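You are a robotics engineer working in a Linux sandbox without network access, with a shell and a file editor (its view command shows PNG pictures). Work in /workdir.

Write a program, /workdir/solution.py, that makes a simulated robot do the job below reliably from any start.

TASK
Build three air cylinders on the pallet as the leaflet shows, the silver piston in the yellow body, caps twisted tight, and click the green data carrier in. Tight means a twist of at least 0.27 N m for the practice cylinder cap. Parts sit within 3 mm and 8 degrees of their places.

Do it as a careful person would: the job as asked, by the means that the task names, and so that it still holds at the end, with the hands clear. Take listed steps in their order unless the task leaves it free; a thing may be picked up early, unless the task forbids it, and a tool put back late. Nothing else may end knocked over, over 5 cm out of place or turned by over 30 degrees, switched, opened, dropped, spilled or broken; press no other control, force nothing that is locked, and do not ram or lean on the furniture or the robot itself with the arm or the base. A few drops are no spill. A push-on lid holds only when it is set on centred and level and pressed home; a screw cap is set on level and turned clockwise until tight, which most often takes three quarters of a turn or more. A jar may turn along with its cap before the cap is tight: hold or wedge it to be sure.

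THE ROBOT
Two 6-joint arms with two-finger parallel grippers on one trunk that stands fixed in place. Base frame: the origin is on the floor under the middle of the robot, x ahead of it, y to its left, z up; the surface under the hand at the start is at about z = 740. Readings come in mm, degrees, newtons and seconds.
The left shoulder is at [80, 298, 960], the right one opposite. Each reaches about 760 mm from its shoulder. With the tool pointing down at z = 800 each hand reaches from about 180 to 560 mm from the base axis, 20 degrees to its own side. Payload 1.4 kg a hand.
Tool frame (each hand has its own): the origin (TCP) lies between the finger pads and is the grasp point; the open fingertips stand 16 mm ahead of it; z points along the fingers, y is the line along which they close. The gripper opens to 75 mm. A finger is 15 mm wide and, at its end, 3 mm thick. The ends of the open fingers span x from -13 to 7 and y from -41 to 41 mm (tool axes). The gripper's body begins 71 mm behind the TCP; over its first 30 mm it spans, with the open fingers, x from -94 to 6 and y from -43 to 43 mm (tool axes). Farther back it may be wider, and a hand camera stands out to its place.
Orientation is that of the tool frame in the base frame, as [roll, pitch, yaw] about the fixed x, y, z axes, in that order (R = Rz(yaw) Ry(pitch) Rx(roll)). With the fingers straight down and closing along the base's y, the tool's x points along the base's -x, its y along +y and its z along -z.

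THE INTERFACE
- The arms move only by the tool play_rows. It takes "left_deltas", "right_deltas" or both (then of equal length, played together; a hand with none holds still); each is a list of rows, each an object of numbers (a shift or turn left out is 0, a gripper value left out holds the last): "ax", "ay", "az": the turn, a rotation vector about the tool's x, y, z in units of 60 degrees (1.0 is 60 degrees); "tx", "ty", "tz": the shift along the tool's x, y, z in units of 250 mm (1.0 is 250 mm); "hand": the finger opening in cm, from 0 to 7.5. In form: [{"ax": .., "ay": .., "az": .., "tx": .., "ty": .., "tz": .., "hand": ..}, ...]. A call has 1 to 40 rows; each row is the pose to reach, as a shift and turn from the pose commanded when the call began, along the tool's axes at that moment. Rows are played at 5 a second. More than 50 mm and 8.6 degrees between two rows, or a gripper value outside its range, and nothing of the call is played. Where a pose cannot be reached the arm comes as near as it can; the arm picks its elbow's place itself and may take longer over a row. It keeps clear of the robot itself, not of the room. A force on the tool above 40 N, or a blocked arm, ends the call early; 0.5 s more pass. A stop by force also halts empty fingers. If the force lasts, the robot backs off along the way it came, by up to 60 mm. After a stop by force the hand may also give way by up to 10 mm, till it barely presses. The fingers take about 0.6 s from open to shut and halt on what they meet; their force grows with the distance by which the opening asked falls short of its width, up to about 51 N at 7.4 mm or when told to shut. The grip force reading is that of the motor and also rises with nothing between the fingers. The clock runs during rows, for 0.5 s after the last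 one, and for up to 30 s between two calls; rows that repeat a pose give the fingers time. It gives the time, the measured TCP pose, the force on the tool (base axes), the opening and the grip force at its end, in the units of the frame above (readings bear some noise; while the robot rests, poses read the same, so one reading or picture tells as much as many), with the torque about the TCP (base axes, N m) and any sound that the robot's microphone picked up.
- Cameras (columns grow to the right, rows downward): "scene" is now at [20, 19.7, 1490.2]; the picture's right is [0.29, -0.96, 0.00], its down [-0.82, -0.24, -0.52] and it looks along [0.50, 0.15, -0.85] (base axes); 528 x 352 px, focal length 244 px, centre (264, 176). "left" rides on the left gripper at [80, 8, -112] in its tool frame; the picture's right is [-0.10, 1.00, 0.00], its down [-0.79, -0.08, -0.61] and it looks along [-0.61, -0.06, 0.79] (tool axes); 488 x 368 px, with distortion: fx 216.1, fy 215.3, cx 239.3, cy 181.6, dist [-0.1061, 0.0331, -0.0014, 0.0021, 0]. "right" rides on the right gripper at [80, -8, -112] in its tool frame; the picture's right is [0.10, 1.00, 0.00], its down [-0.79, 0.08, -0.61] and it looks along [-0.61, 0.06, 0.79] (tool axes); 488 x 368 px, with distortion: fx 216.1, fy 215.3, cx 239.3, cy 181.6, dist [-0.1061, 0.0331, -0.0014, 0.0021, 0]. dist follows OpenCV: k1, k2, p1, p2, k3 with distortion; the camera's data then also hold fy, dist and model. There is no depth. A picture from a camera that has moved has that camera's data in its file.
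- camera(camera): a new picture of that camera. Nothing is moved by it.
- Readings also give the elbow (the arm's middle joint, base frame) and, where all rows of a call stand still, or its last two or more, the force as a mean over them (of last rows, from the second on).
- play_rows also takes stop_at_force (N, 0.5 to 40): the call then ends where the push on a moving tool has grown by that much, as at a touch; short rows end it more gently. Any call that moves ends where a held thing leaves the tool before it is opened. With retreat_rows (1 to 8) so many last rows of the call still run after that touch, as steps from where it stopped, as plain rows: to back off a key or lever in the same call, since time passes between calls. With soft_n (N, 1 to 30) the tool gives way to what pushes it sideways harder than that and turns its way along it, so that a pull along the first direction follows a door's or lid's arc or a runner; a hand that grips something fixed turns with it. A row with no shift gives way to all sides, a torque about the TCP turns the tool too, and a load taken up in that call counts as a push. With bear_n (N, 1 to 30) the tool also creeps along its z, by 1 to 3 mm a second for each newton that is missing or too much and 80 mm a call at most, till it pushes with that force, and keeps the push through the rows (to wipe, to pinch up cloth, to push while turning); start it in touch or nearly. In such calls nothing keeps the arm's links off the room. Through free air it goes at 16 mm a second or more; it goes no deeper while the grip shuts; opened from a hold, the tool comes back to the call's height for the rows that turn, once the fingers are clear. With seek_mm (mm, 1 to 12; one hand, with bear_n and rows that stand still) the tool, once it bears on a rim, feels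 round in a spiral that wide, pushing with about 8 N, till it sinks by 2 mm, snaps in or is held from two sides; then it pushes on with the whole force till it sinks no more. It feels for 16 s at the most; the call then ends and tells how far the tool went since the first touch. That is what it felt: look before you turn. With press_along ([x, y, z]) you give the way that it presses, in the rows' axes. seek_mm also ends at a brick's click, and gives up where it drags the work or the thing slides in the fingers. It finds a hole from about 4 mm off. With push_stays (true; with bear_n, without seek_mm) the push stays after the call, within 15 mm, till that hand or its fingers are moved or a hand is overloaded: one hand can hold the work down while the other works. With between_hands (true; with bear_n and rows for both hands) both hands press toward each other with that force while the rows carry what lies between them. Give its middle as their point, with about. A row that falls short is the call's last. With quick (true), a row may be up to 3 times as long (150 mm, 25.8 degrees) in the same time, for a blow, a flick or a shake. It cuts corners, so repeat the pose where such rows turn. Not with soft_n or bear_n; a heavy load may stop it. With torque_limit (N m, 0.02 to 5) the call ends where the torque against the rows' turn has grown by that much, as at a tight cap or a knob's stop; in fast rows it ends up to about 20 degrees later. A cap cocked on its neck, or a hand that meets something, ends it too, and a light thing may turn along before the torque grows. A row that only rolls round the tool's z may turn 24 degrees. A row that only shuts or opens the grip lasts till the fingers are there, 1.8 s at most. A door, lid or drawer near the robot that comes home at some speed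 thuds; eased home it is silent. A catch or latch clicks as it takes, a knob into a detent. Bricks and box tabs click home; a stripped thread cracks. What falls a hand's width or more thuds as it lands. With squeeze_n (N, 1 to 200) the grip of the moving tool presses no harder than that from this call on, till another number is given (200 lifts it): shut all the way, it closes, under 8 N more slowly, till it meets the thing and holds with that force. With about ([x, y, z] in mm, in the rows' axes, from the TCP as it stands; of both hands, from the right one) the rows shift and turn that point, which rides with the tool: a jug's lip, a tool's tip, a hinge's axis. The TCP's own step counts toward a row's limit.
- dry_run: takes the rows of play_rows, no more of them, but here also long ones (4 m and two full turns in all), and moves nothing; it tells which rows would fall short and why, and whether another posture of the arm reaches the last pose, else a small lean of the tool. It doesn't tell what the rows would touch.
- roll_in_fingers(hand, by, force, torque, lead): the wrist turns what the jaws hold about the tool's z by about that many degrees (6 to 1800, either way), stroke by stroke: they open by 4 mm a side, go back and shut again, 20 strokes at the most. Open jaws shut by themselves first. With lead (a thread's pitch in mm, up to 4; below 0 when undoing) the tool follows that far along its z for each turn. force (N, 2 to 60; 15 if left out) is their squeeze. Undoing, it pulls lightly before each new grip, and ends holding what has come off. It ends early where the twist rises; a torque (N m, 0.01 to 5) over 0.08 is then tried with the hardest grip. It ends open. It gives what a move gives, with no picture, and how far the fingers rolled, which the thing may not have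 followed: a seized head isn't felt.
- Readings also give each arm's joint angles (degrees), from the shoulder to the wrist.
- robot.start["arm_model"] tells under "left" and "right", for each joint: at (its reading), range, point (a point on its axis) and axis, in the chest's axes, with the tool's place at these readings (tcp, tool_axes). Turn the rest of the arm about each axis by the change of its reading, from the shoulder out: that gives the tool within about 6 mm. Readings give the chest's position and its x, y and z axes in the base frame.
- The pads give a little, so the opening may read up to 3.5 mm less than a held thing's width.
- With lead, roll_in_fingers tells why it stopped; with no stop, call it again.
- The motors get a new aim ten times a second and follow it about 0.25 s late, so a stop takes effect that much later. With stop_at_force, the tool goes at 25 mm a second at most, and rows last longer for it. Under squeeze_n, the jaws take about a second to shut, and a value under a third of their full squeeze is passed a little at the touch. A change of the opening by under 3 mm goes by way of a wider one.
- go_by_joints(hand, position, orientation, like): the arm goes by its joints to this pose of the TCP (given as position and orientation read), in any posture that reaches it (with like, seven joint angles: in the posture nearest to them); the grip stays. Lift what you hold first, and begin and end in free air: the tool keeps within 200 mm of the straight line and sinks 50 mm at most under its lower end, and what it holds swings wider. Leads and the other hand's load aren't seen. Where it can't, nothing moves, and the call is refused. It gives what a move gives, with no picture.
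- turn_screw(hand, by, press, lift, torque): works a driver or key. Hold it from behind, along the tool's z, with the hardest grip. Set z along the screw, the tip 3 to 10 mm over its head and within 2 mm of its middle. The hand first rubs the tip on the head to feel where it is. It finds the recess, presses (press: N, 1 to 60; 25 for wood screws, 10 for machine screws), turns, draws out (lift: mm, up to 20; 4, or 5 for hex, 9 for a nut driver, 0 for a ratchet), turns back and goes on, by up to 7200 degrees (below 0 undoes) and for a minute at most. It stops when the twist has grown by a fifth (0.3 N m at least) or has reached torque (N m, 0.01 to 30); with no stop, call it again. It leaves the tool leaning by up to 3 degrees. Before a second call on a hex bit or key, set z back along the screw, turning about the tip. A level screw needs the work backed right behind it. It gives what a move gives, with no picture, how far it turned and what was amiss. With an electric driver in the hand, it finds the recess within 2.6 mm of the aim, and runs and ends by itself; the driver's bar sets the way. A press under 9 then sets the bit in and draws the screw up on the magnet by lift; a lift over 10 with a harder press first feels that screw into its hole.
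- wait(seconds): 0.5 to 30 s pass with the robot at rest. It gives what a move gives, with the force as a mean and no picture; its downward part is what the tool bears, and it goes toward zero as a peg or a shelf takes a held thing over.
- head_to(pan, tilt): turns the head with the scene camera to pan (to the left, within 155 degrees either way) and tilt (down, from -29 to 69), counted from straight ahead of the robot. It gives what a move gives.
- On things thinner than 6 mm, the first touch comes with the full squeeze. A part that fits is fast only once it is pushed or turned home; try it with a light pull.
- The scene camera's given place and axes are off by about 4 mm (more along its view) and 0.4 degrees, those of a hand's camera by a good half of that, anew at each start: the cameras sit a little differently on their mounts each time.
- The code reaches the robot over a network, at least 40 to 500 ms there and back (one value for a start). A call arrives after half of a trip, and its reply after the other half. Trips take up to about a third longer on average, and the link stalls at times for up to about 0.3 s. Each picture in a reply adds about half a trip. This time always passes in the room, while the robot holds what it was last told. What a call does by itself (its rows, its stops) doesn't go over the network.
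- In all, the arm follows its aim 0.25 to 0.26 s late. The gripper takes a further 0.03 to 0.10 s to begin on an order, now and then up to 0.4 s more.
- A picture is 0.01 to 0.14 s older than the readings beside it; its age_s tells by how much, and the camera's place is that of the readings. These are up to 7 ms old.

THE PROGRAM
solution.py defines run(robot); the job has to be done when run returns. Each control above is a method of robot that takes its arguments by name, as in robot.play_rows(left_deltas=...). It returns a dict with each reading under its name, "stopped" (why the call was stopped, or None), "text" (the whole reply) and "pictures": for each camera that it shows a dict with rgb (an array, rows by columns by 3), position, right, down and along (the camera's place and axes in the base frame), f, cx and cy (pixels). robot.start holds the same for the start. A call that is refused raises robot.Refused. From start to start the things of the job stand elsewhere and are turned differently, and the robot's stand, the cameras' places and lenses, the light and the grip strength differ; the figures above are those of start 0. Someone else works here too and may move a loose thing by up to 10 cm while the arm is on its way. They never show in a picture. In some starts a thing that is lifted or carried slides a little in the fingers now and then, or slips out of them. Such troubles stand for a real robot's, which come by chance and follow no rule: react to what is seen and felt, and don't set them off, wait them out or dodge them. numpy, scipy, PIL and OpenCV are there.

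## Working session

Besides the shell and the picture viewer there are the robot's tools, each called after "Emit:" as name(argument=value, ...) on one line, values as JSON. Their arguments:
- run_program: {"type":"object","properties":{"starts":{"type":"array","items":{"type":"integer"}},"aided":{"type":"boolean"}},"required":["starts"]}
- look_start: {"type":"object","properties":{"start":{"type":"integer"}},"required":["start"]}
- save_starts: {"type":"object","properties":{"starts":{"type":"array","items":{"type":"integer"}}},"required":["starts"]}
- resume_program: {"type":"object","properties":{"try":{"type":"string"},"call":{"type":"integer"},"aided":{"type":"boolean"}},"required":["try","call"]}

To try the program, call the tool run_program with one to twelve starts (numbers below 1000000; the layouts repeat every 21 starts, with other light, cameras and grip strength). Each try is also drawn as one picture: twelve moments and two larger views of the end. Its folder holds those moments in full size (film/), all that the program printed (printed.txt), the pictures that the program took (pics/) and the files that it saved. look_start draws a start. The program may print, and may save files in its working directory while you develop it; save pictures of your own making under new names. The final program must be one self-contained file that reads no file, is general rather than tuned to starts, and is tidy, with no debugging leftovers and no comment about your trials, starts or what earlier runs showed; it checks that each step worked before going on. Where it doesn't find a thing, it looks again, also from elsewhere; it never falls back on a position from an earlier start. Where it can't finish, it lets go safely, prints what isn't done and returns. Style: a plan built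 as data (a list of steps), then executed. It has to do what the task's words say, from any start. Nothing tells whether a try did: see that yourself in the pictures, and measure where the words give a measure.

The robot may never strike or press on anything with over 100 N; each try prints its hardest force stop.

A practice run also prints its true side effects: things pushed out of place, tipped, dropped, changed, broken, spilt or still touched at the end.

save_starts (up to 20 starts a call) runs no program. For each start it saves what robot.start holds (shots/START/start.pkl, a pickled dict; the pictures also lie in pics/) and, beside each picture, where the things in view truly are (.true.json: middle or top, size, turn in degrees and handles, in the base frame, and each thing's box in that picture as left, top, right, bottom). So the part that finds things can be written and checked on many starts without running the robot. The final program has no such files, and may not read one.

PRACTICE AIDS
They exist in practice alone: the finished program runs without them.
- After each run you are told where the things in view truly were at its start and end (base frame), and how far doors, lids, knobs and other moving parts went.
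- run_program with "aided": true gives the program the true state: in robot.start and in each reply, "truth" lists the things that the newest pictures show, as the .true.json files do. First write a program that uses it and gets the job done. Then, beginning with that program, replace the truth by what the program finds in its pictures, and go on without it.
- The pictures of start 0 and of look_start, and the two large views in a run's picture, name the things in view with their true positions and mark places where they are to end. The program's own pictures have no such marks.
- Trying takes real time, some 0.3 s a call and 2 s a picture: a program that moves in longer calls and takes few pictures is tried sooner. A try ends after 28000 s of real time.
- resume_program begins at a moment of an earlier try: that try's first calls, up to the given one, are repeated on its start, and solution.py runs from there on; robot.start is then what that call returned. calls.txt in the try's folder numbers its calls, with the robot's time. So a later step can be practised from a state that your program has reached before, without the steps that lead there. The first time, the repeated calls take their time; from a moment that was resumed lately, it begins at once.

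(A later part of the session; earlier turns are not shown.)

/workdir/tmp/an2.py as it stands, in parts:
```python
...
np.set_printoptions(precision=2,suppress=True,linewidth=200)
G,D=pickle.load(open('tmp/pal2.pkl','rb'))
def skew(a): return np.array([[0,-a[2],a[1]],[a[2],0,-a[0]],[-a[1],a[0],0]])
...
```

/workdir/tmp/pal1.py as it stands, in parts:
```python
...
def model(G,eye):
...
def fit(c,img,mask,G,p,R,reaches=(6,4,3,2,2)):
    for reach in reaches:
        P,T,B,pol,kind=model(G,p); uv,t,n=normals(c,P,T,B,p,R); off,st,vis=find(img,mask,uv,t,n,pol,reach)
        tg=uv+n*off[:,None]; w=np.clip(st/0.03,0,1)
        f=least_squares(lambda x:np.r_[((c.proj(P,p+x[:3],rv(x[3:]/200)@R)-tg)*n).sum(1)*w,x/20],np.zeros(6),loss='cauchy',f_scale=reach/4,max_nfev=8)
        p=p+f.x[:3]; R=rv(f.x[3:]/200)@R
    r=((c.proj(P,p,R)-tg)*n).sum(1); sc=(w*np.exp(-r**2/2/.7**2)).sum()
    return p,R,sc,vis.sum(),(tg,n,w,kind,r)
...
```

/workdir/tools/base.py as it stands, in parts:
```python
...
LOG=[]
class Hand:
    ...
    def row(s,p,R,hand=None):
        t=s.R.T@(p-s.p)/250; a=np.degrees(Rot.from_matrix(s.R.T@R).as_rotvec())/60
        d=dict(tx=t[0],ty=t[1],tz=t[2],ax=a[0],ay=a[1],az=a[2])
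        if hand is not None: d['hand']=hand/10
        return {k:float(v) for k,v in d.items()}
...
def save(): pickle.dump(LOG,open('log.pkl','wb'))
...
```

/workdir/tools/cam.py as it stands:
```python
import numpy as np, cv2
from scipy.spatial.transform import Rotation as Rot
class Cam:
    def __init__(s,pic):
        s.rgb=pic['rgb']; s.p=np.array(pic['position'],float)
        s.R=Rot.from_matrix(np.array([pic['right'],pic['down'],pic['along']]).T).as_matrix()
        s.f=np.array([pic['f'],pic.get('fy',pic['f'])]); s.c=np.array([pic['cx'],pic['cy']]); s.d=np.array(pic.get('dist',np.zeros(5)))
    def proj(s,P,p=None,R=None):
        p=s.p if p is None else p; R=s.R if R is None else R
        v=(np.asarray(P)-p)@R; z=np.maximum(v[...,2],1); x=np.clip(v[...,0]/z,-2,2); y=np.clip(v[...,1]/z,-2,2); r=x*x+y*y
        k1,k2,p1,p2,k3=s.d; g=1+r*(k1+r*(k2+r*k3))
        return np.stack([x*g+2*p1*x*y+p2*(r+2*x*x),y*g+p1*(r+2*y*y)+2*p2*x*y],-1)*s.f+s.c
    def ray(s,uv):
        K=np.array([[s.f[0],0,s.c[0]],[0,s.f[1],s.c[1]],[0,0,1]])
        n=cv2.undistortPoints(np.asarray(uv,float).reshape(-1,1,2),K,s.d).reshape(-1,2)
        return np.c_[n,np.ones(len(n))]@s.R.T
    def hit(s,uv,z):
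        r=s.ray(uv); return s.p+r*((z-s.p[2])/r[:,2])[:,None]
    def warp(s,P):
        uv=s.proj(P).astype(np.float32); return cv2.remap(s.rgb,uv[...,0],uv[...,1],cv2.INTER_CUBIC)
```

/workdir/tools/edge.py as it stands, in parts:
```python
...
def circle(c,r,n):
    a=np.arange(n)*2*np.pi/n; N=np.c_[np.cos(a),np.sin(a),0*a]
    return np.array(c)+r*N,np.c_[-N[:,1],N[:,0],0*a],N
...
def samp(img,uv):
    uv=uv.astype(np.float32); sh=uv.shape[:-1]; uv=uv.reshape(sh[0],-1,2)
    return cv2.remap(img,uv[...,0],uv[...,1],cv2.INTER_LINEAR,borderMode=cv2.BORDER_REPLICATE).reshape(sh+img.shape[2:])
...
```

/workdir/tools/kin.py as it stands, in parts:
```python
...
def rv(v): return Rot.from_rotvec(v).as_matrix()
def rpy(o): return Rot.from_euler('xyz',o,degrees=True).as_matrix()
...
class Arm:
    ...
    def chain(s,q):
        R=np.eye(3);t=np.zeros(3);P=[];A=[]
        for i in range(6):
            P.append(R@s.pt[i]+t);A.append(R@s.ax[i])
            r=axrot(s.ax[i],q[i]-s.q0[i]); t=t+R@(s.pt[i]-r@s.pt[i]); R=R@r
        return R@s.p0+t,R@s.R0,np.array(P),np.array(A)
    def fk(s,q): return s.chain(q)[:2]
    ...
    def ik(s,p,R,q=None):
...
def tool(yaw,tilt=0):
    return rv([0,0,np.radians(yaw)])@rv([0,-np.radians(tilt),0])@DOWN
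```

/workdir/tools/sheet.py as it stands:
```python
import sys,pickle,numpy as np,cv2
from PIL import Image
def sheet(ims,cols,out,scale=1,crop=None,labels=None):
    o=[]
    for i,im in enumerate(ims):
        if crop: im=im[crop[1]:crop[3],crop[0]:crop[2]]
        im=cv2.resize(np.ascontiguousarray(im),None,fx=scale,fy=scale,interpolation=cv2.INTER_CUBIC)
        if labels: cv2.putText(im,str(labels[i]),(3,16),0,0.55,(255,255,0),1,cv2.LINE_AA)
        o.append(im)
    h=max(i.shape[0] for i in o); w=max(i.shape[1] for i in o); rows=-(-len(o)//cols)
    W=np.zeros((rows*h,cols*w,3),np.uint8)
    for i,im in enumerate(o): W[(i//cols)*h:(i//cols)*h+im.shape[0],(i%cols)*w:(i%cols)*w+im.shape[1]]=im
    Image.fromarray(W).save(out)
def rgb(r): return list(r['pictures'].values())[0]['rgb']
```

```bash
cd /workdir; sed -i 's/pal2.pkl/pal1.pkl/' tmp/an2.py; cat >> tmp/an2.py <<'E'
        if s==9 and len(keys)==4 and len(sys.argv)>1:
            for i in range(0,29,2): print('      ',i+1,e[i],np.array(S[i+1]['r'][h+'_joint angles'])[J],round(S[i+1]['sc']/S[i+1]['n'],2),S[i+1]['n'])
E
python3 tmp/an2.py 1 | grep '^       '; cat > tmp/v.py <<'E'
import sys; sys.path.insert(0,'tools'); sys.path.insert(0,'tmp')
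from pal1 import *
G,D=pickle.load(open('tmp/pal1.pkl','rb')); S=[d for d in D if d['s']==9]; ims=[]
for i in (3,33):
    d=S[i]; c=d['c']; im=cv2.resize(c.rgb,None,fx=4,fy=4,interpolation=cv2.INTER_CUBIC)
    for u in c.proj(model(G,d['p'])[0],d['p'],d['R']): cv2.circle(im,tuple(int(v) for v in (u+.5)*4),1,(255,0,0),-1)
    ims.append(im[0:800,500:1450][::-1,::-1])
sheet(ims,2,'tmp/a.png')
E
python3 tmp/v.py
```

```text
       1 [3.98 2.98 4.24 0.3  0.57 0.4 ] [20.1 40.  81.5 59.9 88.3 39.1] 0.77 176
       3 [ 1.64  4.73  1.14 -0.14 -1.61  0.55] [19.6 56.  48.5 84.8 83.4 35.2] 0.73 195
       5 [-3.89  3.36 -3.06 -1.94 -4.61  1.7 ] [22.2 55.8 48.7 86.6 83.6 37.3] 0.74 209
       7 [-2.43 -0.94 -0.62  0.27  0.02 -0.7 ] [39.3 40.2 82.6 44.  92.3 14.9] 0.82 171
       9 [ 0.63  2.35  0.12 -1.3   1.94 -1.3 ] [ 35.9  49.8  59.3  57.3  87.2 -16.9] 0.85 136
       11 [ 0.23  1.92 -1.25  0.19  0.81 -0.52] [ 31.6  53.8  56.5  59.   85.9 -18.7] 0.82 154
       13 [-1.2  -0.35 -0.43  3.32  0.68  0.64] [ 27.3  52.8  62.8  62.4  88.2 -12.6] 0.74 243
       15 [-0.16 -1.44  0.6   1.36 -0.69  0.66] [ 39.3  35.8  89.9  52.1  87.9 -32.9] 0.79 244
       17 [-0.04 -2.14  1.14  1.95 -0.8   0.39] [ 40.5  35.8  90.4  51.9  87.8 -36.2] 0.82 251
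       19 [-1.8  -2.17  0.26  0.69 -2.27  0.88] [31.5 31.1 92.9 49.9 94.8 27.1] 0.8 252
       21 [-3.09  4.48 -3.25 -5.35 -1.87  0.  ] [ 44.9  60.3  47.4  77.3  94.5 -27.1] 0.74 207
       23 [-3.34 -2.2  -5.46  0.59 -1.76 -0.02] [ 42.1  61.6  45.6  77.   94.9 -28.2] 0.75 206
       25 [ 4.41  1.01  3.47 -0.01  2.44 -0.49] [27.2 37.8 75.5 55.  92.7 15.4] 0.82 173
       27 [-1.23 -3.01  2.03  1.12  1.37  0.32] [34.5 44.2 68.9 57.2 96.3 42.1] 0.86 178
       29 [-2.16 -3.18  1.84  1.35  1.12 -0.95] [35.3 44.2 67.5 59.7 97.9 40.1] 0.87 181
       1 [-6.64  0.8  -1.26 -0.9  -1.12 -0.13] [ 52.4  64.9  29.2  77.7  89.7 -10.7] 0.88 221
       3 [-0.02 -0.02 -1.22 -1.48  1.44  0.08] [43.8 58.  51.8 51.8 97.4 19.7] 0.85 183
       5 [-0.93 -3.54 -1.43  0.36  0.34 -0.96] [40.1 55.8 50.7 47.  97.3 23.5] 0.86 114
       7 [-0.6   3.01  3.24 -0.54  1.15 -0.34] [49.3 47.2 63.4 46.6 92.7  9.4] 0.89 194
       9 [ 2.53 -0.22  2.2   1.89 -0.65 -0.24] [45.  49.1 55.3 62.1 92.8 16.4] 0.78 268
       11 [ 4.29  0.78  0.04  0.19 -0.51 -1.16] [44.8 48.9 57.1 60.9 92.8 19. ] 0.86 227
       13 [ 1.77 -0.2   0.73  1.26 -1.01 -0.22] [45.2 52.4 58.8 49.8 92.4  7.6] 0.78 226
       15 [-2.85  2.    0.39 -1.43 -0.84  0.63] [ 47.   51.1  55.9  57.3  77.9 -34.5] 0.9 189
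       17 [-2.58 -6.34 -0.68  5.71  1.23 -0.59] [ 51.3  49.1  53.7  57.8  77.2 -33.7] 0.9 92
       19 [-1.3  -7.38 -4.74  1.73 -1.15 -0.89] [40.6 64.1 29.8 77.  90.3 13.8] 0.78 251
       21 [-0.07 -0.08 -2.16 -2.8  -0.3   0.42] [ 35.   54.1  60.2  54.   75.1 -46. ] 0.92 251
       23 [ 0.95 -1.68 -0.08 -3.27  0.5   0.  ] [ 33.   50.8  59.9  56.3  75.1 -48.5] 0.89 264
       25 [-0.56  0.81  6.45 -0.31  1.04 -0.13] [ 48.2  56.2  41.7  64.8 103.8  37. ] 0.87 172
       27 [-2.39  1.66 -3.64  0.5  -1.7   1.12] [ 44.8  61.2  37.   81.2  91.4 -16.1] 0.85 227
       29 [-1.39  0.97 -5.87  0.67 -1.34  0.36] [ 45.9  65.1  35.4  85.7  89.4 -13.3] 0.85 156
```

View /workdir/tmp/a.png

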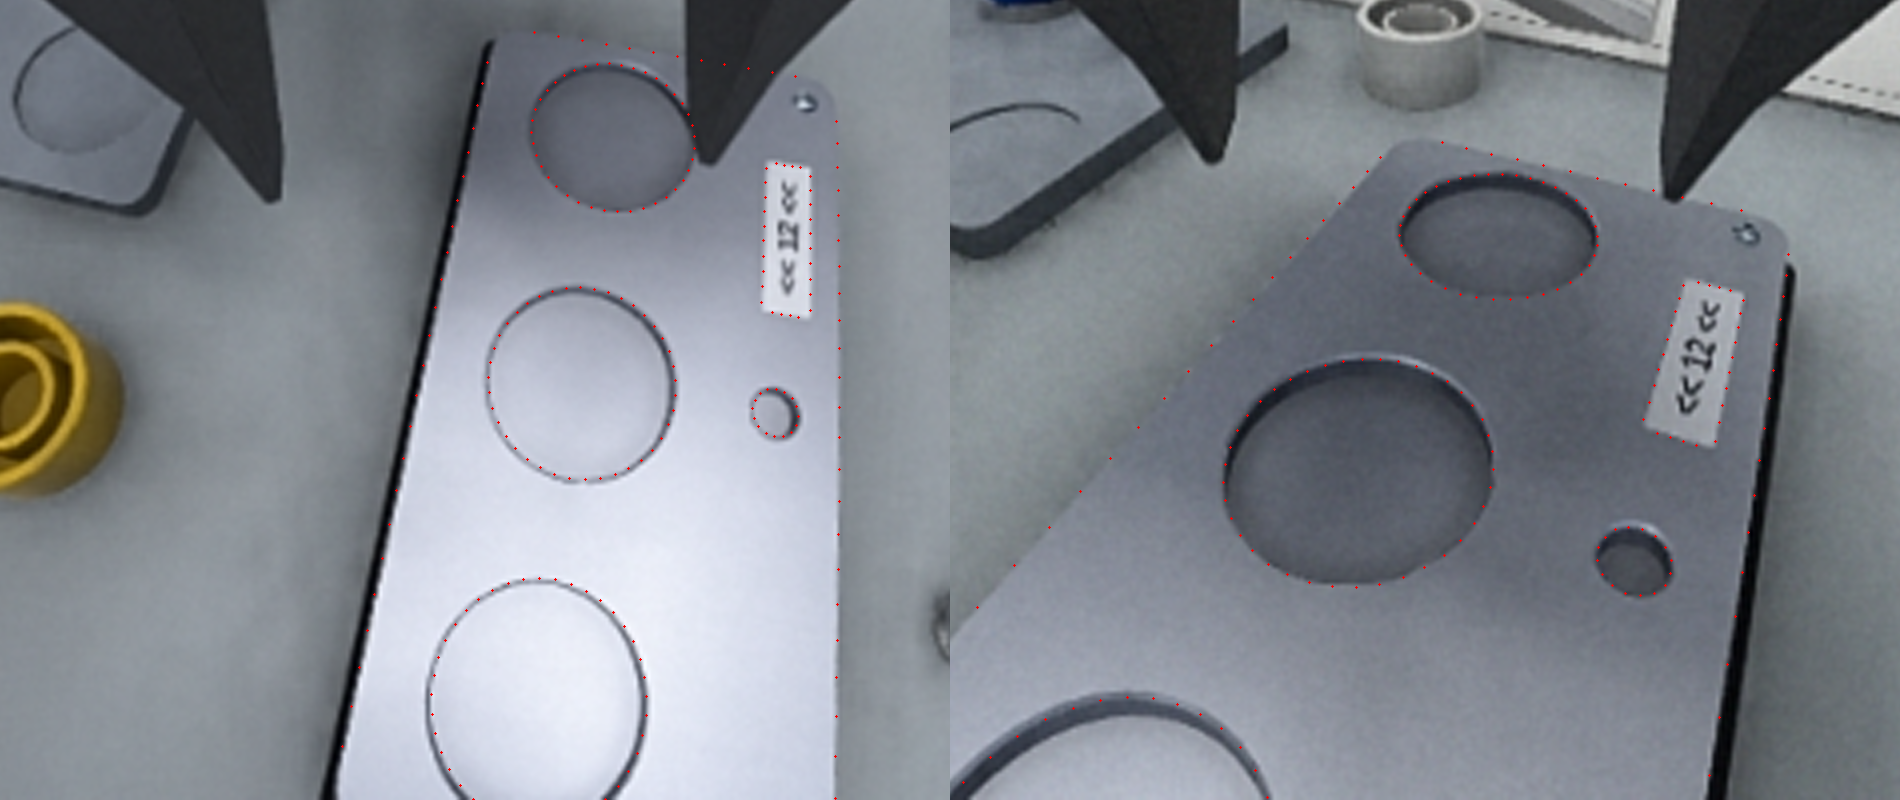

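```bash
cd /workdir; cat > tmp/an4.py <<'E'
import sys; sys.path.insert(0,'tools'); sys.path.insert(0,'tmp')
from pal1 import *
G,D=pickle.load(open('tmp/pal1.pkl','rb'))
def grav(A,q):
    p,R,P,Ax=A.chain(q)
    pts=[P[1],(P[1]+P[2])/2,(P[2]+P[3])/2,P[3],P[4],(P[5]*.6+p*.4)]; m=[0,1.2,0.9,0.4,0.4,0.8]; own=[0,1,2,2,3,5]
    return np.array([sum(m[k]*np.cross(pts[k]-P[j],[0,0,-9.81e-3])@Ax[j] for k in range(6) if own[k]>=j) for j in range(6)])
pr=dict(off=[3]*6,mount=[2,2,2,.3,.3,.3],pal=[.5,.5,.4],grav=[.2,.2,1,1],lash=[.3]*6,gain=[1]*6,link=[2]*9,intr=[1,2,2],ax=[.3]*12)
for s in (3,9,17):
  for h in ('left','right'):
    S=[d for d in D if d['s']==s and d['h']==h]; A=Arm(S[0]['start'],h); rows=[]; prev=None; b=np.zeros(6)
    for d in S:
        r=d['r']; c=d['c']; q,_=A.ik(np.array(r[h+'_position']),rpy(r[h+'_orientation']),np.radians(np.array(r[h+'_joint angles'])[J]))
        # pose the picture says it was taken from
        pt=d['Rz']@d['p']+d['o']; Rt=d['Rz']@d['R']
        _,_,_,_,(tg,n,w,kind,rr)=fit(c,d['img'],d['mask'],G,d['p'],d['R'],(2,)); P=model(G,d['p'])[0]@d['Rz'].T+d['o']
        pv=P[w>.5].mean(0)
        def res(x):
            f,cc=c.f,c.c; c.f=f*(1+x[6]/100); c.c=cc+x[7:9]; W=rv(x[3:6]/200)
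            o=((c.proj(P,pv+W@(pt-pv)+x[:3],W@Rt)-tg)*n).sum(1); c.f,c.c=f,cc; return o
        r0=res(np.zeros(9)); Jm=np.array([(res(np.eye(9)[k]*.01)-r0)/.01 for k in range(9)]).T; W=w**2/(1+r0**2/.25)/1.0
        H=Jm.T@(Jm*W[:,None]); Cv=np.linalg.inv(H[:6,:6]); Ki=Cv@H[:6,6:]
        dR=Rt@c.R.T; y=np.r_[pt+dR@(pv-c.p)-pv,Rot.from_matrix(dR).as_rotvec()*200]
        p,R,PP,Ax=A.chain(q); Jc=np.vstack([np.cross(Ax,pv-PP).T,Ax.T*200])*np.pi/180; X={}
        X['off']=Jc; X['mount']=np.block([[R,np.cross(R.T,pv-c.p).T*np.pi/180],[np.zeros((3,3)),R*3.49]])
        X['pal']=np.array([[1,0,0,0,0,0],[0,1,0,0,0,0],np.r_[np.cross([0,0,1],pv-d['o']),0,0,200]*np.pi/180]).T
        X['grav']=(Jc*grav(A,q))[:,1:5]; X['intr']=Ki
        if prev is not None: b=np.clip(b+np.degrees(q-prev)/0.2,-1,1)
        prev=q; X['lash']=Jc*b; X['gain']=Jc*(q-np.radians([0,40,100,50,90,0]))
        dirs=[(PP[k+1]-PP[k])/np.linalg.norm(PP[k+1]-PP[k]) for k in range(1,4)]+[Ax[1],Ax[0],np.cross(Ax[0],Ax[1]),Ax[4],np.cross(Ax[4],Ax[3]),np.cross(Ax[4],Ax[5])]
        X['link']=np.vstack([np.array(dirs).T,np.zeros((3,9))])
        ax=[]
        for k in range(6):
            u=np.cross(Ax[k],(PP[k]-PP[k-1]) if k else [1,0,0]); u/=np.linalg.norm(u)
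            for v in(u,np.cross(u,Ax[k])): ax.append(np.r_[np.cross(v,pv-PP[k]),v*200]*np.pi/180)
        X['ax']=np.array(ax).T
        rows.append((X,y,Cv+Jc@Jc.T*.05**2+np.eye(6)*.04))
    print(s,h,'meas sd',np.sqrt(np.mean([np.diag(r[2]) for r in rows],0)))
    for keys in (['off','mount','pal'],['off','mount','pal','lash'],['off','mount','pal','lash','grav'],['off','mount','pal','lash','grav','intr'],['off','mount','pal','lash','grav','gain'],['off','mount','pal','lash','grav','link','ax']):
        sg=np.concatenate([pr[k] for k in keys]); H=np.diag(1/sg**2); g=0
        for X,y,C in rows[1:]:
            M=np.hstack([X[k] for k in keys]); W=np.linalg.inv(C); H+=M.T@W@M; g=g+M.T@W@y
        x=np.linalg.solve(H,g); e=np.array([y-np.hstack([X[k] for k in keys])@x for X,y,C in rows[1:]]); a=0; o=''
        for k in keys:
            if len(keys)==5 or k=='intr': o+=' %s %s'%(k,x[a:a+len(pr[k])])
            a+=len(pr[k])
        print('    rms',keys[-1],np.r_[e.std(0)[:3],e.std(0)[3:]/3.49],o)
E
python3 tmp/an4.py
```

```text
3 left meas sd [0.56 0.55 0.66 1.26 1.39 0.65]
    rms pal [1.13 1.26 1.69 0.36 0.37 0.25] 
    rms lash [0.61 0.49 1.13 0.35 0.3  0.22] 
    rms grav [0.41 0.56 1.01 0.27 0.31 0.21]  off [ 1.33  1.95 -2.01  0.63  4.27 -1.98] mount [ 1.52 -2.1  -1.99 -0.19  0.23  0.12] pal [-0.28 -0.03  0.81] lash [-0.14 -0.09  0.1   0.05 -0.13 -0.1 ] grav [-0.1   0.19  0.74 -1.2 ]
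    rms intr [0.41 0.58 0.89 0.28 0.3  0.21]  intr [-0.04 -1.12 -1.99]
    rms gain [0.4  0.48 0.99 0.25 0.3  0.2 ] 
    rms ax [0.36 0.42 0.64 0.22 0.3  0.13] 
3 right meas sd [0.57 0.56 0.68 0.75 1.05 0.55]
    rms pal [1.09 1.35 1.28 0.12 0.3  0.17] 
    rms lash [0.77 0.77 1.   0.1  0.24 0.1 ] 
    rms grav [0.8  0.75 0.93 0.1  0.23 0.09]  off [ 0.67 -2.48  3.02 -1.86  2.33 -1.33] mount [ 1.36 -1.26  4.24 -0.08 -0.27  0.06] pal [-1.61 -1.4   0.06] lash [-0.15 -0.12 -0.02 -0.01 -0.15 -0.07] grav [ 0.09 -0.16  0.32  1.3 ]
    rms intr [0.79 0.76 0.87 0.11 0.24 0.09]  intr [-0.3   0.36 -1.71]
    rms gain [0.42 0.6  0.89 0.1  0.23 0.12] 
    rms ax [0.59 0.58 0.49 0.1  0.23 0.07] 
9 left meas sd [0.56 0.52 0.67 1.99 1.23 0.62]
    rms pal [1.06 1.64 1.44 0.74 0.72 0.3 ] 
    rms lash [0.71 1.18 1.48 0.79 0.69 0.26] 
    rms grav [0.73 1.11 1.13 0.82 0.68 0.28]  off [ 0.94 -4.61  2.87 -2.99  0.36  1.97] mount [ 6.36 -0.82 -5.35 -0.53 -0.08  0.04] pal [-3.45  2.08  0.52] lash [-0.07 -0.2  -0.18 -0.13 -0.26 -0.15] grav [ 0.25 -0.17  0.4   3.77]
    rms intr [0.71 1.13 0.96 0.8  0.69 0.28]  intr [-2.27 -0.08 -3.97]
    rms gain [0.52 0.62 0.97 0.69 0.61 0.3 ] 
    rms ax [0.51 1.01 0.84 0.81 0.63 0.21] 
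9 right meas sd [0.59 0.58 0.71 1.56 1.1  0.72]
    rms pal [1.76 1.97 2.56 0.51 0.35 0.21] 
    rms lash [1.63 1.82 2.46 0.55 0.39 0.12] 
    rms grav [1.45 1.7  1.44 0.56 0.33 0.12]  off [ 1.06 -7.15  8.98 -3.16 -0.47  2.36] mount [13.04  0.74 13.19  0.13 -0.7   0.  ] pal [-6.4  -6.24 -1.43] lash [-0.12 -0.05 -0.05  0.01  0.14 -0.05] grav [ 0.37 -1.53  2.35  3.89]
    rms intr [1.52 1.79 1.19 0.54 0.36 0.17]  intr [-0.22 -3.8  -2.13]
    rms gain [0.99 1.01 1.55 0.6  0.44 0.23] 
    rms ax [1.17 1.39 0.97 0.51 0.25 0.1 ] 
17 left meas sd [0.55 0.55 0.66 1.28 1.49 0.62]
    rms pal [1.08 1.39 1.45 0.36 0.34 0.26] 
    rms lash [0.73 0.41 0.95 0.29 0.26 0.19] 
    rms grav [0.45 0.52 0.85 0.29 0.3  0.19]  off [ 0.45  0.86 -0.75  0.85  2.14 -1.58] mount [ 3.07  0.57 -0.47 -0.37  0.03 -0.  ] pal [-1.14  0.61 -0.21] lash [-0.17 -0.11  0.05 -0.04 -0.16 -0.07] grav [-0.06 -0.01  1.08  0.88]
    rms intr [0.47 0.51 0.76 0.27 0.28 0.18]  intr [-0.23 -1.25 -1.88]
    rms gain [0.33 0.42 0.86 0.29 0.28 0.2 ] 
    rms ax [0.31 0.41 0.47 0.27 0.29 0.14] 
17 right meas sd [0.58 0.59 0.73 0.88 1.22 0.6 ]
    rms pal [1.28 1.22 1.93 0.21 0.17 0.2 ] 
    rms lash [0.98 0.59 1.51 0.19 0.16 0.11] 
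    rms grav [0.98 0.57 1.48 0.17 0.17 0.11]  off [-0.04 -1.38  1.31  0.86  0.73 -1.13] mount [ 3.82 -1.05  4.25 -0.14  0.21  0.04] pal [-0.66 -0.57 -0.  ] lash [-0.15 -0.13  0.   -0.05 -0.09 -0.09] grav [ 0.08 -0.28  0.81  0.85]
    rms intr [0.93 0.59 1.24 0.19 0.16 0.11]  intr [-0.92  1.16 -4.14]
    rms gain [0.5  0.45 1.06 0.14 0.14 0.12] 
    rms ax [0.68 0.61 0.79 0.12 0.17 0.08] 
```

```bash
cd /workdir; cat > tmp/e3.py <<'E'
def jmove(H,q,hold=1,n=None,hand=None,**kw):
    q0=H.q; p,R=H.arm.fk(q)
    n=n or max(1,int(np.ceil(max(np.abs(q-q0).max()/np.radians(5),np.linalg.norm(p-H.p)/30,np.linalg.norm(Rot.from_matrix(R@H.R.T).as_rotvec())/np.radians(6)))))
    rows=[H.row(*H.arm.fk(q0+(q-q0)*i/n),hand) for i in range(1,n+1)]; rows+=[rows[-1]]*hold
    r=H.r.play_rows(**{H.n+'_deltas':rows},**kw); H.last=r; H.p,H.R,H.q=p,R,q
    LOG.append(('j',H.n,q,{k:v for k,v in r.items() if k not in('pictures','truth','text')}))
    return r
def run(robot):
    LOG.append(('start',robot.start)); Hs={}
    for name,sg in (('left',1),('right',-1)):
        H=Hs[name]=Hand(robot,name); H.q,_=H.arm.ik(H.p,H.R); H.sg=sg
        H.park=H.arm.ik(np.array([230,sg*480,960]),tool(sg*40,0))[0]; jmove(H,H.park)
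    r=robot.head_to(pan=8,tilt=60); print(list(r['pictures']))
    r=robot.camera(camera='scene'); T=r['truth']; LOG.append(('pic','scene',r['pictures']['scene'],T))
    def view(H,c,z,tag,t0=0,hand=None):
        p=np.array([c[0],c[1],z]); az=np.degrees(np.arctan2(p[1]-H.sg*300,p[0]-60))
        for t in range(t0,60,3):
            q,ok=H.arm.ik(p,tool(az,t))
            if ok and q[2]>np.radians(30): break
        else: return
        jmove(H,q,hand=hand)
        if tag: r=robot.camera(camera=H.n); LOG.append(('pic',H.n,r['pictures'][H.n],r['truth'],tag))
    for name in Hs:
        H=Hs[name]; pal=[t for t in T if 'pallet' in t['name']][0]
        view(H,np.array(pal['centre'])+[-30,H.sg*30,0],870,'pallet'); 
        for t in sorted([t for t in T if t['centre'][1]*H.sg>H.sg*50 and 'leaflet' not in t['name'] and 'pallet' not in t['name']],key=lambda t:t['centre'][1]*H.sg):
            if 'cap' in t['name'] and abs(t['centre'][1]-np.median([u['centre'][1] for u in T if 'cap' in u['name']]))>1: continue
            view(H,t['centre'],860,t['name'])
            if 'board' not in t['name']:
                view(H,t['centre'],t['foot_top_z'][1]+27,t['name']); view(H,t['centre'],860,None)
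        jmove(H,H.park)
    save()
E
cat tools/kin.py tools/base.py tmp/e3.py > solution.py
```

```text
(no output)
```

Emit:
run_program(starts=[4,6,7,15,2,13], aided=true)

```text
start 4: the program ran to its end; ended at 90 s after 62 calls; force stops 0; side effects: none; picture: runs/006_start4/film.png
truly, at the start (base frame, mm): practice pallet middle [491.0, 125.0, 754.0], turned -86.0 degrees; red practice cylinder body middle [646.0, 397.0, 755.0], turned -117.0 degrees; black practice piston middle [370.0, -29.0, 754.0], turned 172.0 degrees; yellow practice cylinder body middle [375.0, 381.0, 755.0], turned -122.0 degrees; silver practice piston middle [434.0, -228.0, 754.0], turned 151.0 degrees; practice spring middle [388.0, 175.0, 750.0], turned -126.0 degrees; white practice cylinder body middle [486.0, 520.0, 755.0], turned -178.0 degrees; black practice piston middle [598.0, 28.0, 754.0], turned -16.0 degrees; practice spring middle [613.0, -171.0, 750.0], turned 91.0 degrees; practice cylinder cap middle [579.0, 457.0, 768.0], turned -92.0 degrees; practice cylinder cap middle [577.0, 381.0, 768.0], turned -92.0 degrees; practice cylinder cap middle [575.0, 305.0, 768.0], turned -92.0 degrees; data carrier middle [374.0, 117.0, 750.0], turned 138.0 degrees; piston and spring board middle [491.0, -110.0, 747.0], turned -88.0 degrees; cylinder shell board middle [535.0, 382.0, 753.0], turned -92.0 degrees
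truly, at the end (base frame, mm): practice pallet middle [491.0, 125.0, 754.0], turned -86.0 degrees; red practice cylinder body middle [737.0, 371.0, 755.0], turned -116.0 degrees; black practice piston middle [370.0, -29.0, 754.0], turned 172.0 degrees; practice spring middle [568.0, -247.0, 750.0], turned -79.0 degrees; yellow practice cylinder body middle [375.0, 381.0, 755.0], turned -122.0 degrees; silver practice piston middle [434.0, -228.0, 754.0], turned 151.0 degrees; white practice cylinder body middle [486.0, 520.0, 755.0], turned -178.0 degrees; practice spring middle [613.0, -171.0, 750.0], turned 91.0 degrees; practice cylinder cap middle [579.0, 457.0, 768.0], turned -92.0 degrees; practice cylinder cap middle [577.0, 381.0, 768.0], turned -92.0 degrees; practice cylinder cap middle [575.0, 305.0, 768.0], turned -92.0 degrees; cylinder shell board middle [535.0, 382.0, 753.0], turned -92.0 degrees
[]

start 6: the program ran to its end; ended at 89 s after 62 calls; force stops 0; side effects: none; picture: runs/006_start6/film.png
truly, at the start (base frame, mm): practice pallet middle [532.0, 77.0, 754.0], turned 4.0 degrees; red practice cylinder body middle [509.0, 191.0, 755.0], turned 12.0 degrees; black practice piston middle [442.0, -163.0, 754.0], turned 178.0 degrees; practice spring middle [430.0, -99.0, 750.0], turned 91.0 degrees; yellow practice cylinder body middle [616.0, 495.0, 755.0], turned 13.0 degrees; practice spring middle [443.0, -250.0, 750.0], turned 69.0 degrees; white practice cylinder body middle [417.0, 254.0, 755.0], turned -3.0 degrees; black practice piston middle [418.0, -123.0, 754.0], turned -20.0 degrees; practice spring middle [433.0, -294.0, 750.0], turned -1.0 degrees; practice cylinder cap middle [602.0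, 411.0, 768.0], turned -90.0 degrees; practice cylinder cap middle [602.0, 335.0, 768.0], turned -90.0 degrees; practice cylinder cap middle [602.0, 259.0, 768.0], turned -90.0 degrees; data carrier middle [674.0, -214.0, 750.0], turned 75.0 degrees; cylinder shell board middle [560.0, 335.0, 753.0], turned -90.0 degrees; piston and spring board middle [560.0, -155.0, 747.0], turned -90.0 degrees
truly, at the end (base frame, mm): practice pallet middle [470.0, 75.0, 754.0], turned 4.0 degrees; red practice cylinder body middle [509.0, 191.0, 755.0], turned 12.0 degrees; black practice piston middle [442.0, -163.0, 754.0], turned 178.0 degrees; yellow practice cylinder body middle [616.0, 495.0, 755.0], turned 13.0 degrees; silver practice piston middle [596.0, -291.0, 754.0], turned -66.0 degrees; practice spring middle [443.0, -250.0, 750.0], turned 69.0 degrees; white practice cylinder body middle [417.0, 254.0, 755.0], turned -3.0 degrees; practice spring middle [433.0, -294.0, 750.0], turned -1.0 degrees; practice cylinder cap middle [602.0, 411.0, 768.0], turned -90.0 degrees; practice cylinder cap middle [602.0, 335.0, 768.0], turned -90.0 degrees; practice cylinder cap middle [602.0, 259.0, 768.0], turned -90.0 degrees; data carrier middle [674.0, -214.0, 750.0], turned 75.0 degrees; cylinder shell board middle [560.0, 335.0, 753.0], turned -90.0 degrees
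[]

start 7: the program ran to its end; ended at 75 s after 62 calls; force stops 0; side effects: none; picture: runs/006_start7/film.png
truly, at the start (base frame, mm): practice pallet middle [370.0, 96.0, 754.0], turned 177.0 degrees; red practice cylinder body middle [366.0, 298.0, 755.0], turned 46.0 degrees; black practice piston middle [616.0, 50.0, 754.0], turned -87.0 degrees; practice spring middle [378.0, -106.0, 750.0], turned 88.0 degrees; yellow practice cylinder body middle [648.0, 431.0, 755.0], turned -134.0 degrees; silver practice piston middle [515.0, 69.0, 754.0], turned 172.0 degrees; practice spring middle [613.0, 198.0, 750.0], turned -172.0 degrees; white practice cylinder body middle [595.0, 528.0, 755.0], turned -100.0 degrees; black practice piston middle [401.0, -148.0, 754.0], turned -48.0 degrees; practice spring middle [419.0, -41.0, 750.0], turned 151.0 degrees; practice cylinder cap middle [554.0, 452.0, 768.0], turned -91.0 degrees; practice cylinder cap middle [553.0, 376.0, 768.0], turned -91.0 degrees; practice cylinder cap middle [551.0, 300.0, 768.0], turned -91.0 degrees; data carrier middle [563.0, 130.0, 750.0], turned -112.0 degrees; cylinder shell board middle [511.0, 377.0, 753.0], turned -91.0 degrees; piston and spring board middle [510.0, -105.0, 747.0], turned -90.0 degrees
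truly, at the end (base frame, mm): practice pallet middle [370.0, 96.0, 754.0], turned 177.0 degrees; red practice cylinder body middle [366.0, 298.0, 755.0], turned 46.0 degrees; black practice piston middle [616.0, 50.0, 754.0], turned -87.0 degrees; yellow practice cylinder body middle [648.0, 431.0, 755.0], turned -134.0 degrees; white practice cylinder body middle [595.0, 528.0, 755.0], turned -100.0 degrees; black practice piston middle [401.0, -148.0, 754.0], turned -48.0 degrees; practice cylinder cap middle [554.0, 452.0, 768.0], turned -91.0 degrees; practice cylinder cap middle [553.0, 376.0, 768.0], turned -91.0 degrees; practice cylinder cap middle [551.0, 300.0, 768.0], turned -91.0 degrees; cylinder shell board middle [511.0, 377.0, 753.0], turned -91.0 degrees
[]

start 15: the program ran to its end; ended at 97 s after 67 calls; force stops 0; side effects: none; picture: runs/006_start15/film.png
truly, at the start (base frame, mm): practice pallet middle [552.0, 77.0, 754.0], turned 92.0 degrees; red practice cylinder body middle [534.0, 484.0, 755.0], turned -176.0 degrees; black practice piston middle [383.0, -279.0, 754.0], turned 126.0 degrees; practice spring middle [384.0, -167.0, 750.0], turned -91.0 degrees; yellow practice cylinder body middle [375.0, 213.0, 755.0], turned -24.0 degrees; silver practice piston middle [396.0, -35.0, 754.0], turned -11.0 degrees; practice spring middle [443.0, 124.0, 750.0], turned -107.0 degrees; white practice cylinder body middle [656.0, 353.0, 755.0], turned -133.0 degrees; black practice piston middle [604.0, -79.0, 754.0], turned 134.0 degrees; practice spring middle [407.0, -93.0, 750.0], turned 107.0 degrees; practice cylinder cap middle [566.0, 406.0, 768.0], turned -89.0 degrees; practice cylinder cap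 middle [567.0, 330.0, 768.0], turned -89.0 degrees; practice cylinder cap middle [569.0, 254.0, 768.0], turned -89.0 degrees; data carrier middle [443.0, 39.0, 750.0], turned -81.0 degrees; cylinder shell board middle [525.0, 330.0, 753.0], turned -89.0 degrees; piston and spring board middle [510.0, -155.0, 747.0], turned -90.0 degrees
truly, at the end (base frame, mm): practice pallet middle [552.0, 77.0, 754.0], turned 92.0 degrees; red practice cylinder body middle [534.0, 484.0, 755.0], turned -176.0 degrees; black practice piston middle [383.0, -279.0, 754.0], turned 126.0 degrees; practice spring middle [384.0, -167.0, 750.0], turned -91.0 degrees; yellow practice cylinder body middle [375.0, 213.0, 755.0], turned -24.0 degrees; white practice cylinder body middle [656.0, 353.0, 755.0], turned -133.0 degrees; practice cylinder cap middle [566.0, 406.0, 768.0], turned -89.0 degrees; practice cylinder cap middle [567.0, 330.0, 768.0], turned -89.0 degrees; practice cylinder cap middle [569.0, 254.0, 768.0], turned -89.0 degrees; cylinder shell board middle [525.0, 330.0, 753.0], turned -89.0 degrees
[]

start 2: the program ran to its end; ended at 96 s after 62 calls; force stops 0; side effects: none; picture: runs/006_start2/film.png
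truly, at the start (base frame, mm): practice pallet middle [446.0, -11.0, 754.0], turned -178.0 degrees; red practice cylinder body middle [623.0, 42.0, 755.0], turned 170.0 degrees; black practice piston middle [429.0, -108.0, 754.0], turned 69.0 degrees; practice spring middle [415.0, -286.0, 750.0], turned -20.0 degrees; yellow practice cylinder body middle [401.0, 400.0, 755.0], turned -178.0 degrees; practice spring middle [613.0, -68.0, 750.0], turned -16.0 degrees; white practice cylinder body middle [489.0, 276.0, 766.0], turned 11.0 degrees; black practice piston middle [483.0, 88.0, 754.0], turned -21.0 degrees; practice spring middle [572.0, -130.0, 750.0], turned -21.0 degrees; practice cylinder cap middle [556.0, 367.0, 768.0], turned -79.0 degrees; practice cylinder cap middle [571.0, 292.0, 768.0], turned -79.0 degrees; practice cylinder cap middle [586.0, 218.0, 768.0], turned -79.0 degrees; data carrier middle [463.0, -386.0, 750.0], turned -32.0 degrees; piston and spring board middle [560.0, -255.0, 747.0], turned -90.0 degrees; cylinder shell board middle [530.0, 284.0, 753.0], turned -79.0 degrees
truly, at the end (base frame, mm): practice pallet middle [446.0, -11.0, 754.0], turned -178.0 degrees; red practice cylinder body middle [623.0, 42.0, 755.0], turned 170.0 degrees; black practice piston middle [429.0, -108.0, 754.0], turned 69.0 degrees; practice spring middle [415.0, -286.0, 750.0], turned -20.0 degrees; yellow practice cylinder body middle [401.0, 400.0, 755.0], turned -178.0 degrees; silver practice piston middle [662.0, -337.0, 754.0], turned -118.0 degrees; white practice cylinder body middle [489.0, 276.0, 766.0], turned 11.0 degrees; practice cylinder cap middle [556.0, 367.0, 768.0], turned -79.0 degrees; practice cylinder cap middle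 [571.0, 292.0, 768.0], turned -79.0 degrees; practice cylinder cap middle [586.0, 218.0, 768.0], turned -79.0 degrees; data carrier middle [463.0, -386.0, 750.0], turned -32.0 degrees; cylinder shell board middle [530.0, 284.0, 753.0], turned -79.0 degrees
[]

start 13: the program ran to its end; ended at 90 s after 62 calls; force stops 0; side effects: none; picture: runs/006_start13/film.png
truly, at the start (base frame, mm): practice pallet middle [500.0, 175.0, 754.0], turned -91.0 degrees; red practice cylinder body middle [369.0, 228.0, 755.0], turned -23.0 degrees; black practice piston middle [467.0, -210.0, 754.0], turned -47.0 degrees; practice spring middle [424.0, -177.0, 750.0], turned 178.0 degrees; yellow practice cylinder body middle [489.0, 611.0, 755.0], turned -70.0 degrees; silver practice piston middle [383.0, 41.0, 754.0], turned 137.0 degrees; white practice cylinder body middle [391.0, 420.0, 755.0], turned 134.0 degrees; black practice piston middle [383.0, 127.0, 754.0], turned 54.0 degrees; practice spring middle [383.0, -158.0, 750.0], turned 115.0 degrees; practice cylinder cap middle [578.0, 530.0, 768.0], turned -89.0 degrees; practice cylinder cap middle [579.0, 454.0, 768.0], turned -89.0 degrees; practice cylinder cap middle [580.0, 378.0, 768.0], turned -89.0 degrees; data carrier middle [613.0, 97.0, 750.0], turned 146.0 degrees; piston and spring board middle [537.0, -66.0, 747.0], turned -92.0 degrees; cylinder shell board middle [537.0, 453.0, 753.0], turned -89.0 degrees
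truly, at the end (base frame, mm): practice pallet middle [500.0, 175.0, 754.0], turned -91.0 degrees; red practice cylinder body middle [369.0, 228.0, 755.0], turned -23.0 degrees; black practice piston middle [467.0, -210.0, 754.0], turned -47.0 degrees; yellow practice cylinder body middle [489.0, 611.0, 755.0], turned -70.0 degrees; silver practice piston middle [383.0, 41.0, 754.0], turned 137.0 degrees; white practice cylinder body middle [391.0, 420.0, 755.0], turned 134.0 degrees; black practice piston middle [383.0, 127.0, 754.0], turned 54.0 degrees; practice spring middle [383.0, -158.0, 750.0], turned 115.0 degrees; practice cylinder cap middle [578.0, 530.0, 768.0], turned -89.0 degrees; practice cylinder cap middle [579.0, 454.0, 768.0], turned -89.0 degrees; practice cylinder cap middle [580.0, 378.0, 768.0], turned -89.0 degrees; cylinder shell board middle [537.0, 453.0, 753.0], turned -89.0 degrees
[]
```

```bash
cd /workdir; cat > tmp/v.py <<'E'
import sys; sys.path.insert(0,'tools')
from sheet import *; from cam import *
ims=[];lab=[]
for key in ('spring','silver'):
  for s in (4,6,7,15,2,13):
    L=pickle.load(open(f'runs/006_start{s}/log.pkl','rb'))
    P=[e for e in L if e[0]=='pic' and len(e)>4 and key in e[4]]
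    for e in P[1::2]:
        ims.append(e[2]['rgb'][::-1,::-1][165:305,180:320]); lab.append(s)
print(len(ims))
sheet(ims,6,'tmp/a.png',2,labels=lab)
E
python3 tmp/v.py
```

```text
20
```

View /workdir/tmp/a.png

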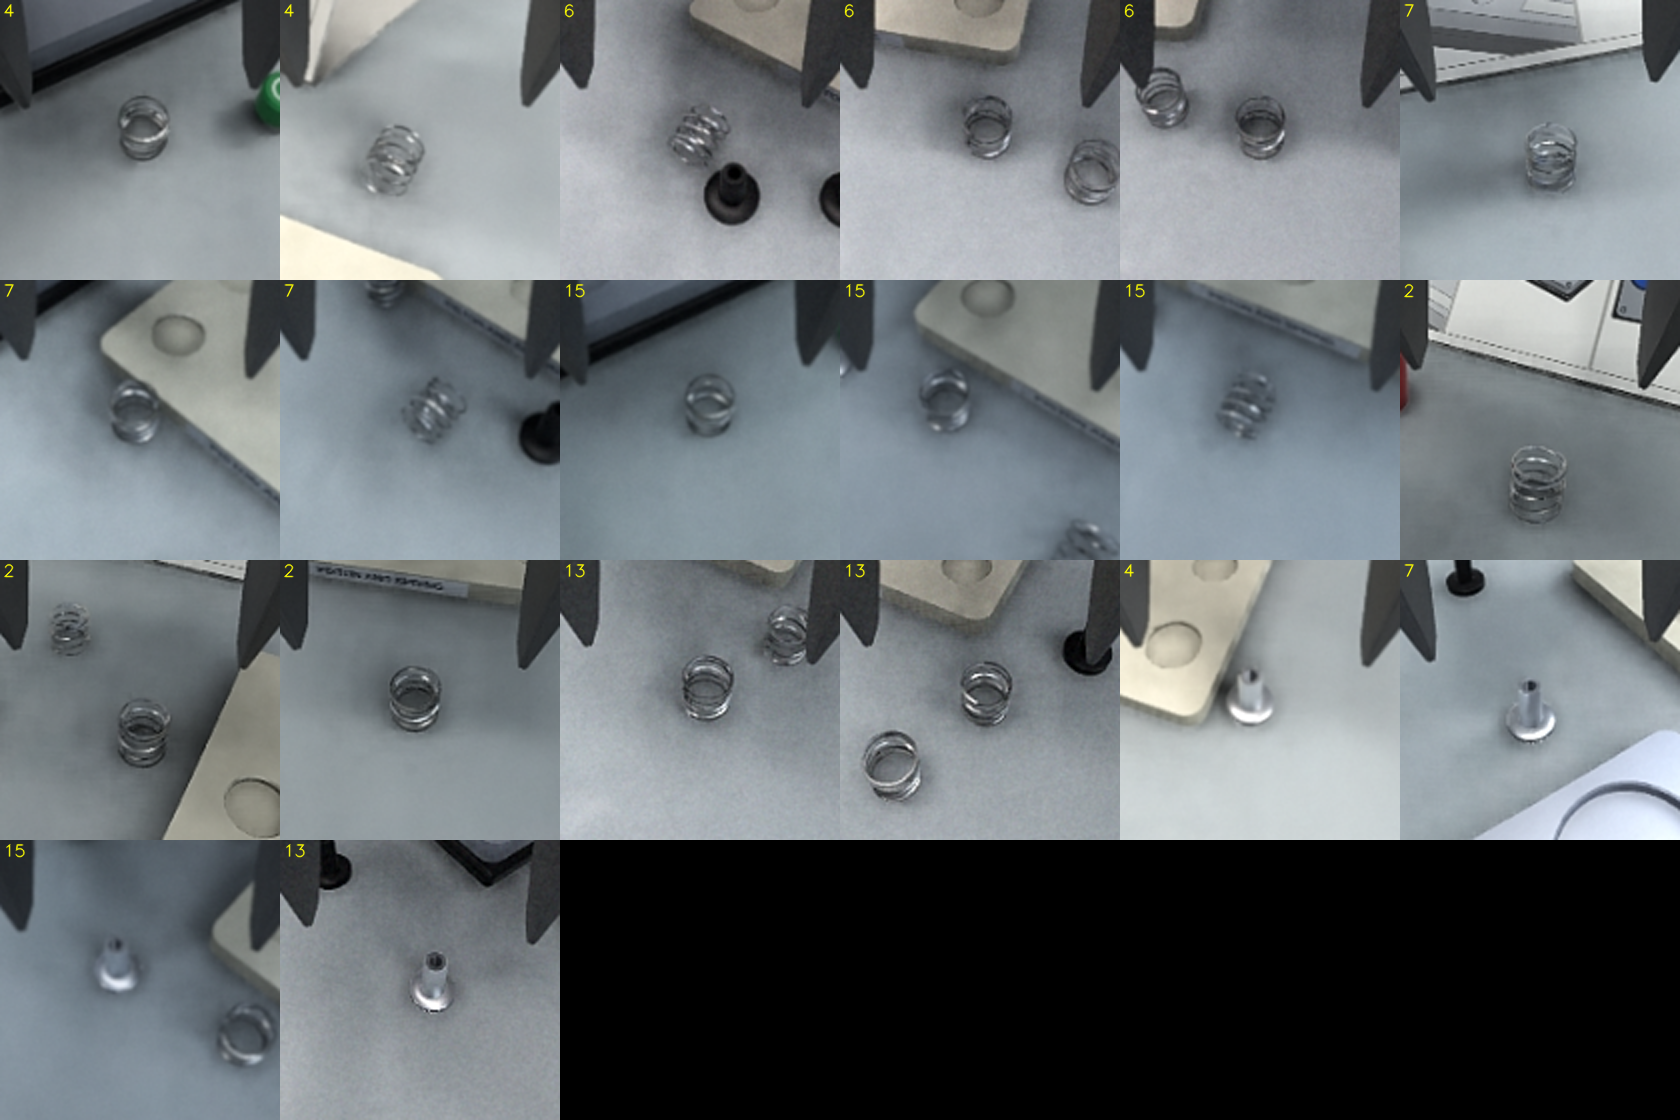

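```bash
cd /workdir; cat > tmp/v.py <<'E'
import sys; sys.path.insert(0,'tools'); sys.path.insert(0,'tmp')
from pal1 import *
G,D=pickle.load(open('tmp/pal1.pkl','rb'))
ims=[]
for s,key,(x,y,a) in ((17,'right',(510,-155,-90)),(3,'right',(510,-155,-90)),(9,'left',(519,333,-89)),(3,'left',(518,339,-89))):
    acc=[]
    for d in D:
        if d['s']!=s: continue
        c=d['c']; p=d['Rz']@d['p']+d['o']; R=d['Rz']@d['R']
        X,Y=np.meshgrid(np.arange(-125,125,1/3),np.arange(95,-95,-1/3)); P=np.stack([X,Y,0*X+754],-1)@rv([0,0,np.radians(a)]).T+[x,y,0]
        uv=c.proj(P,p,R); im=samp(c.rgb,uv).astype(float); m=samp(d['mask'].astype(np.float32),uv)<.01; m&=((P-p)@R[:,2]>50)&(np.linalg.norm(P-p,axis=2)<330)
        im[~m]=np.nan; acc.append(im.astype(np.float32))
    im=np.nan_to_num(np.nanmedian(np.array(acc),0)).astype(np.uint8)
    for g in range(-120,121,20): im[::6,int((g+125)*3)]=(255,0,0)
    for g in range(-80,81,20): im[int((95-g)*3),::6]=(255,0,0)
    ims.append(im)
sheet([ims[0],ims[2]],2,'tmp/a.png')
ims=[]
for s,key in ((2,'piston and'),(13,'piston and'),(2,'shell')):
    L=pickle.load(open(f'runs/006_start{s}/log.pkl','rb'))
    ims+=[e[2]['rgb'][::-1,::-1] for e in L if e[0]=='pic' and len(e)>4 and key in e[4]]
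sheet(ims,3,'tmp/b.png',1.4,crop=(40,80,450,368))
E
python3 -W ignore tmp/v.py
```

```text
(no output)
```

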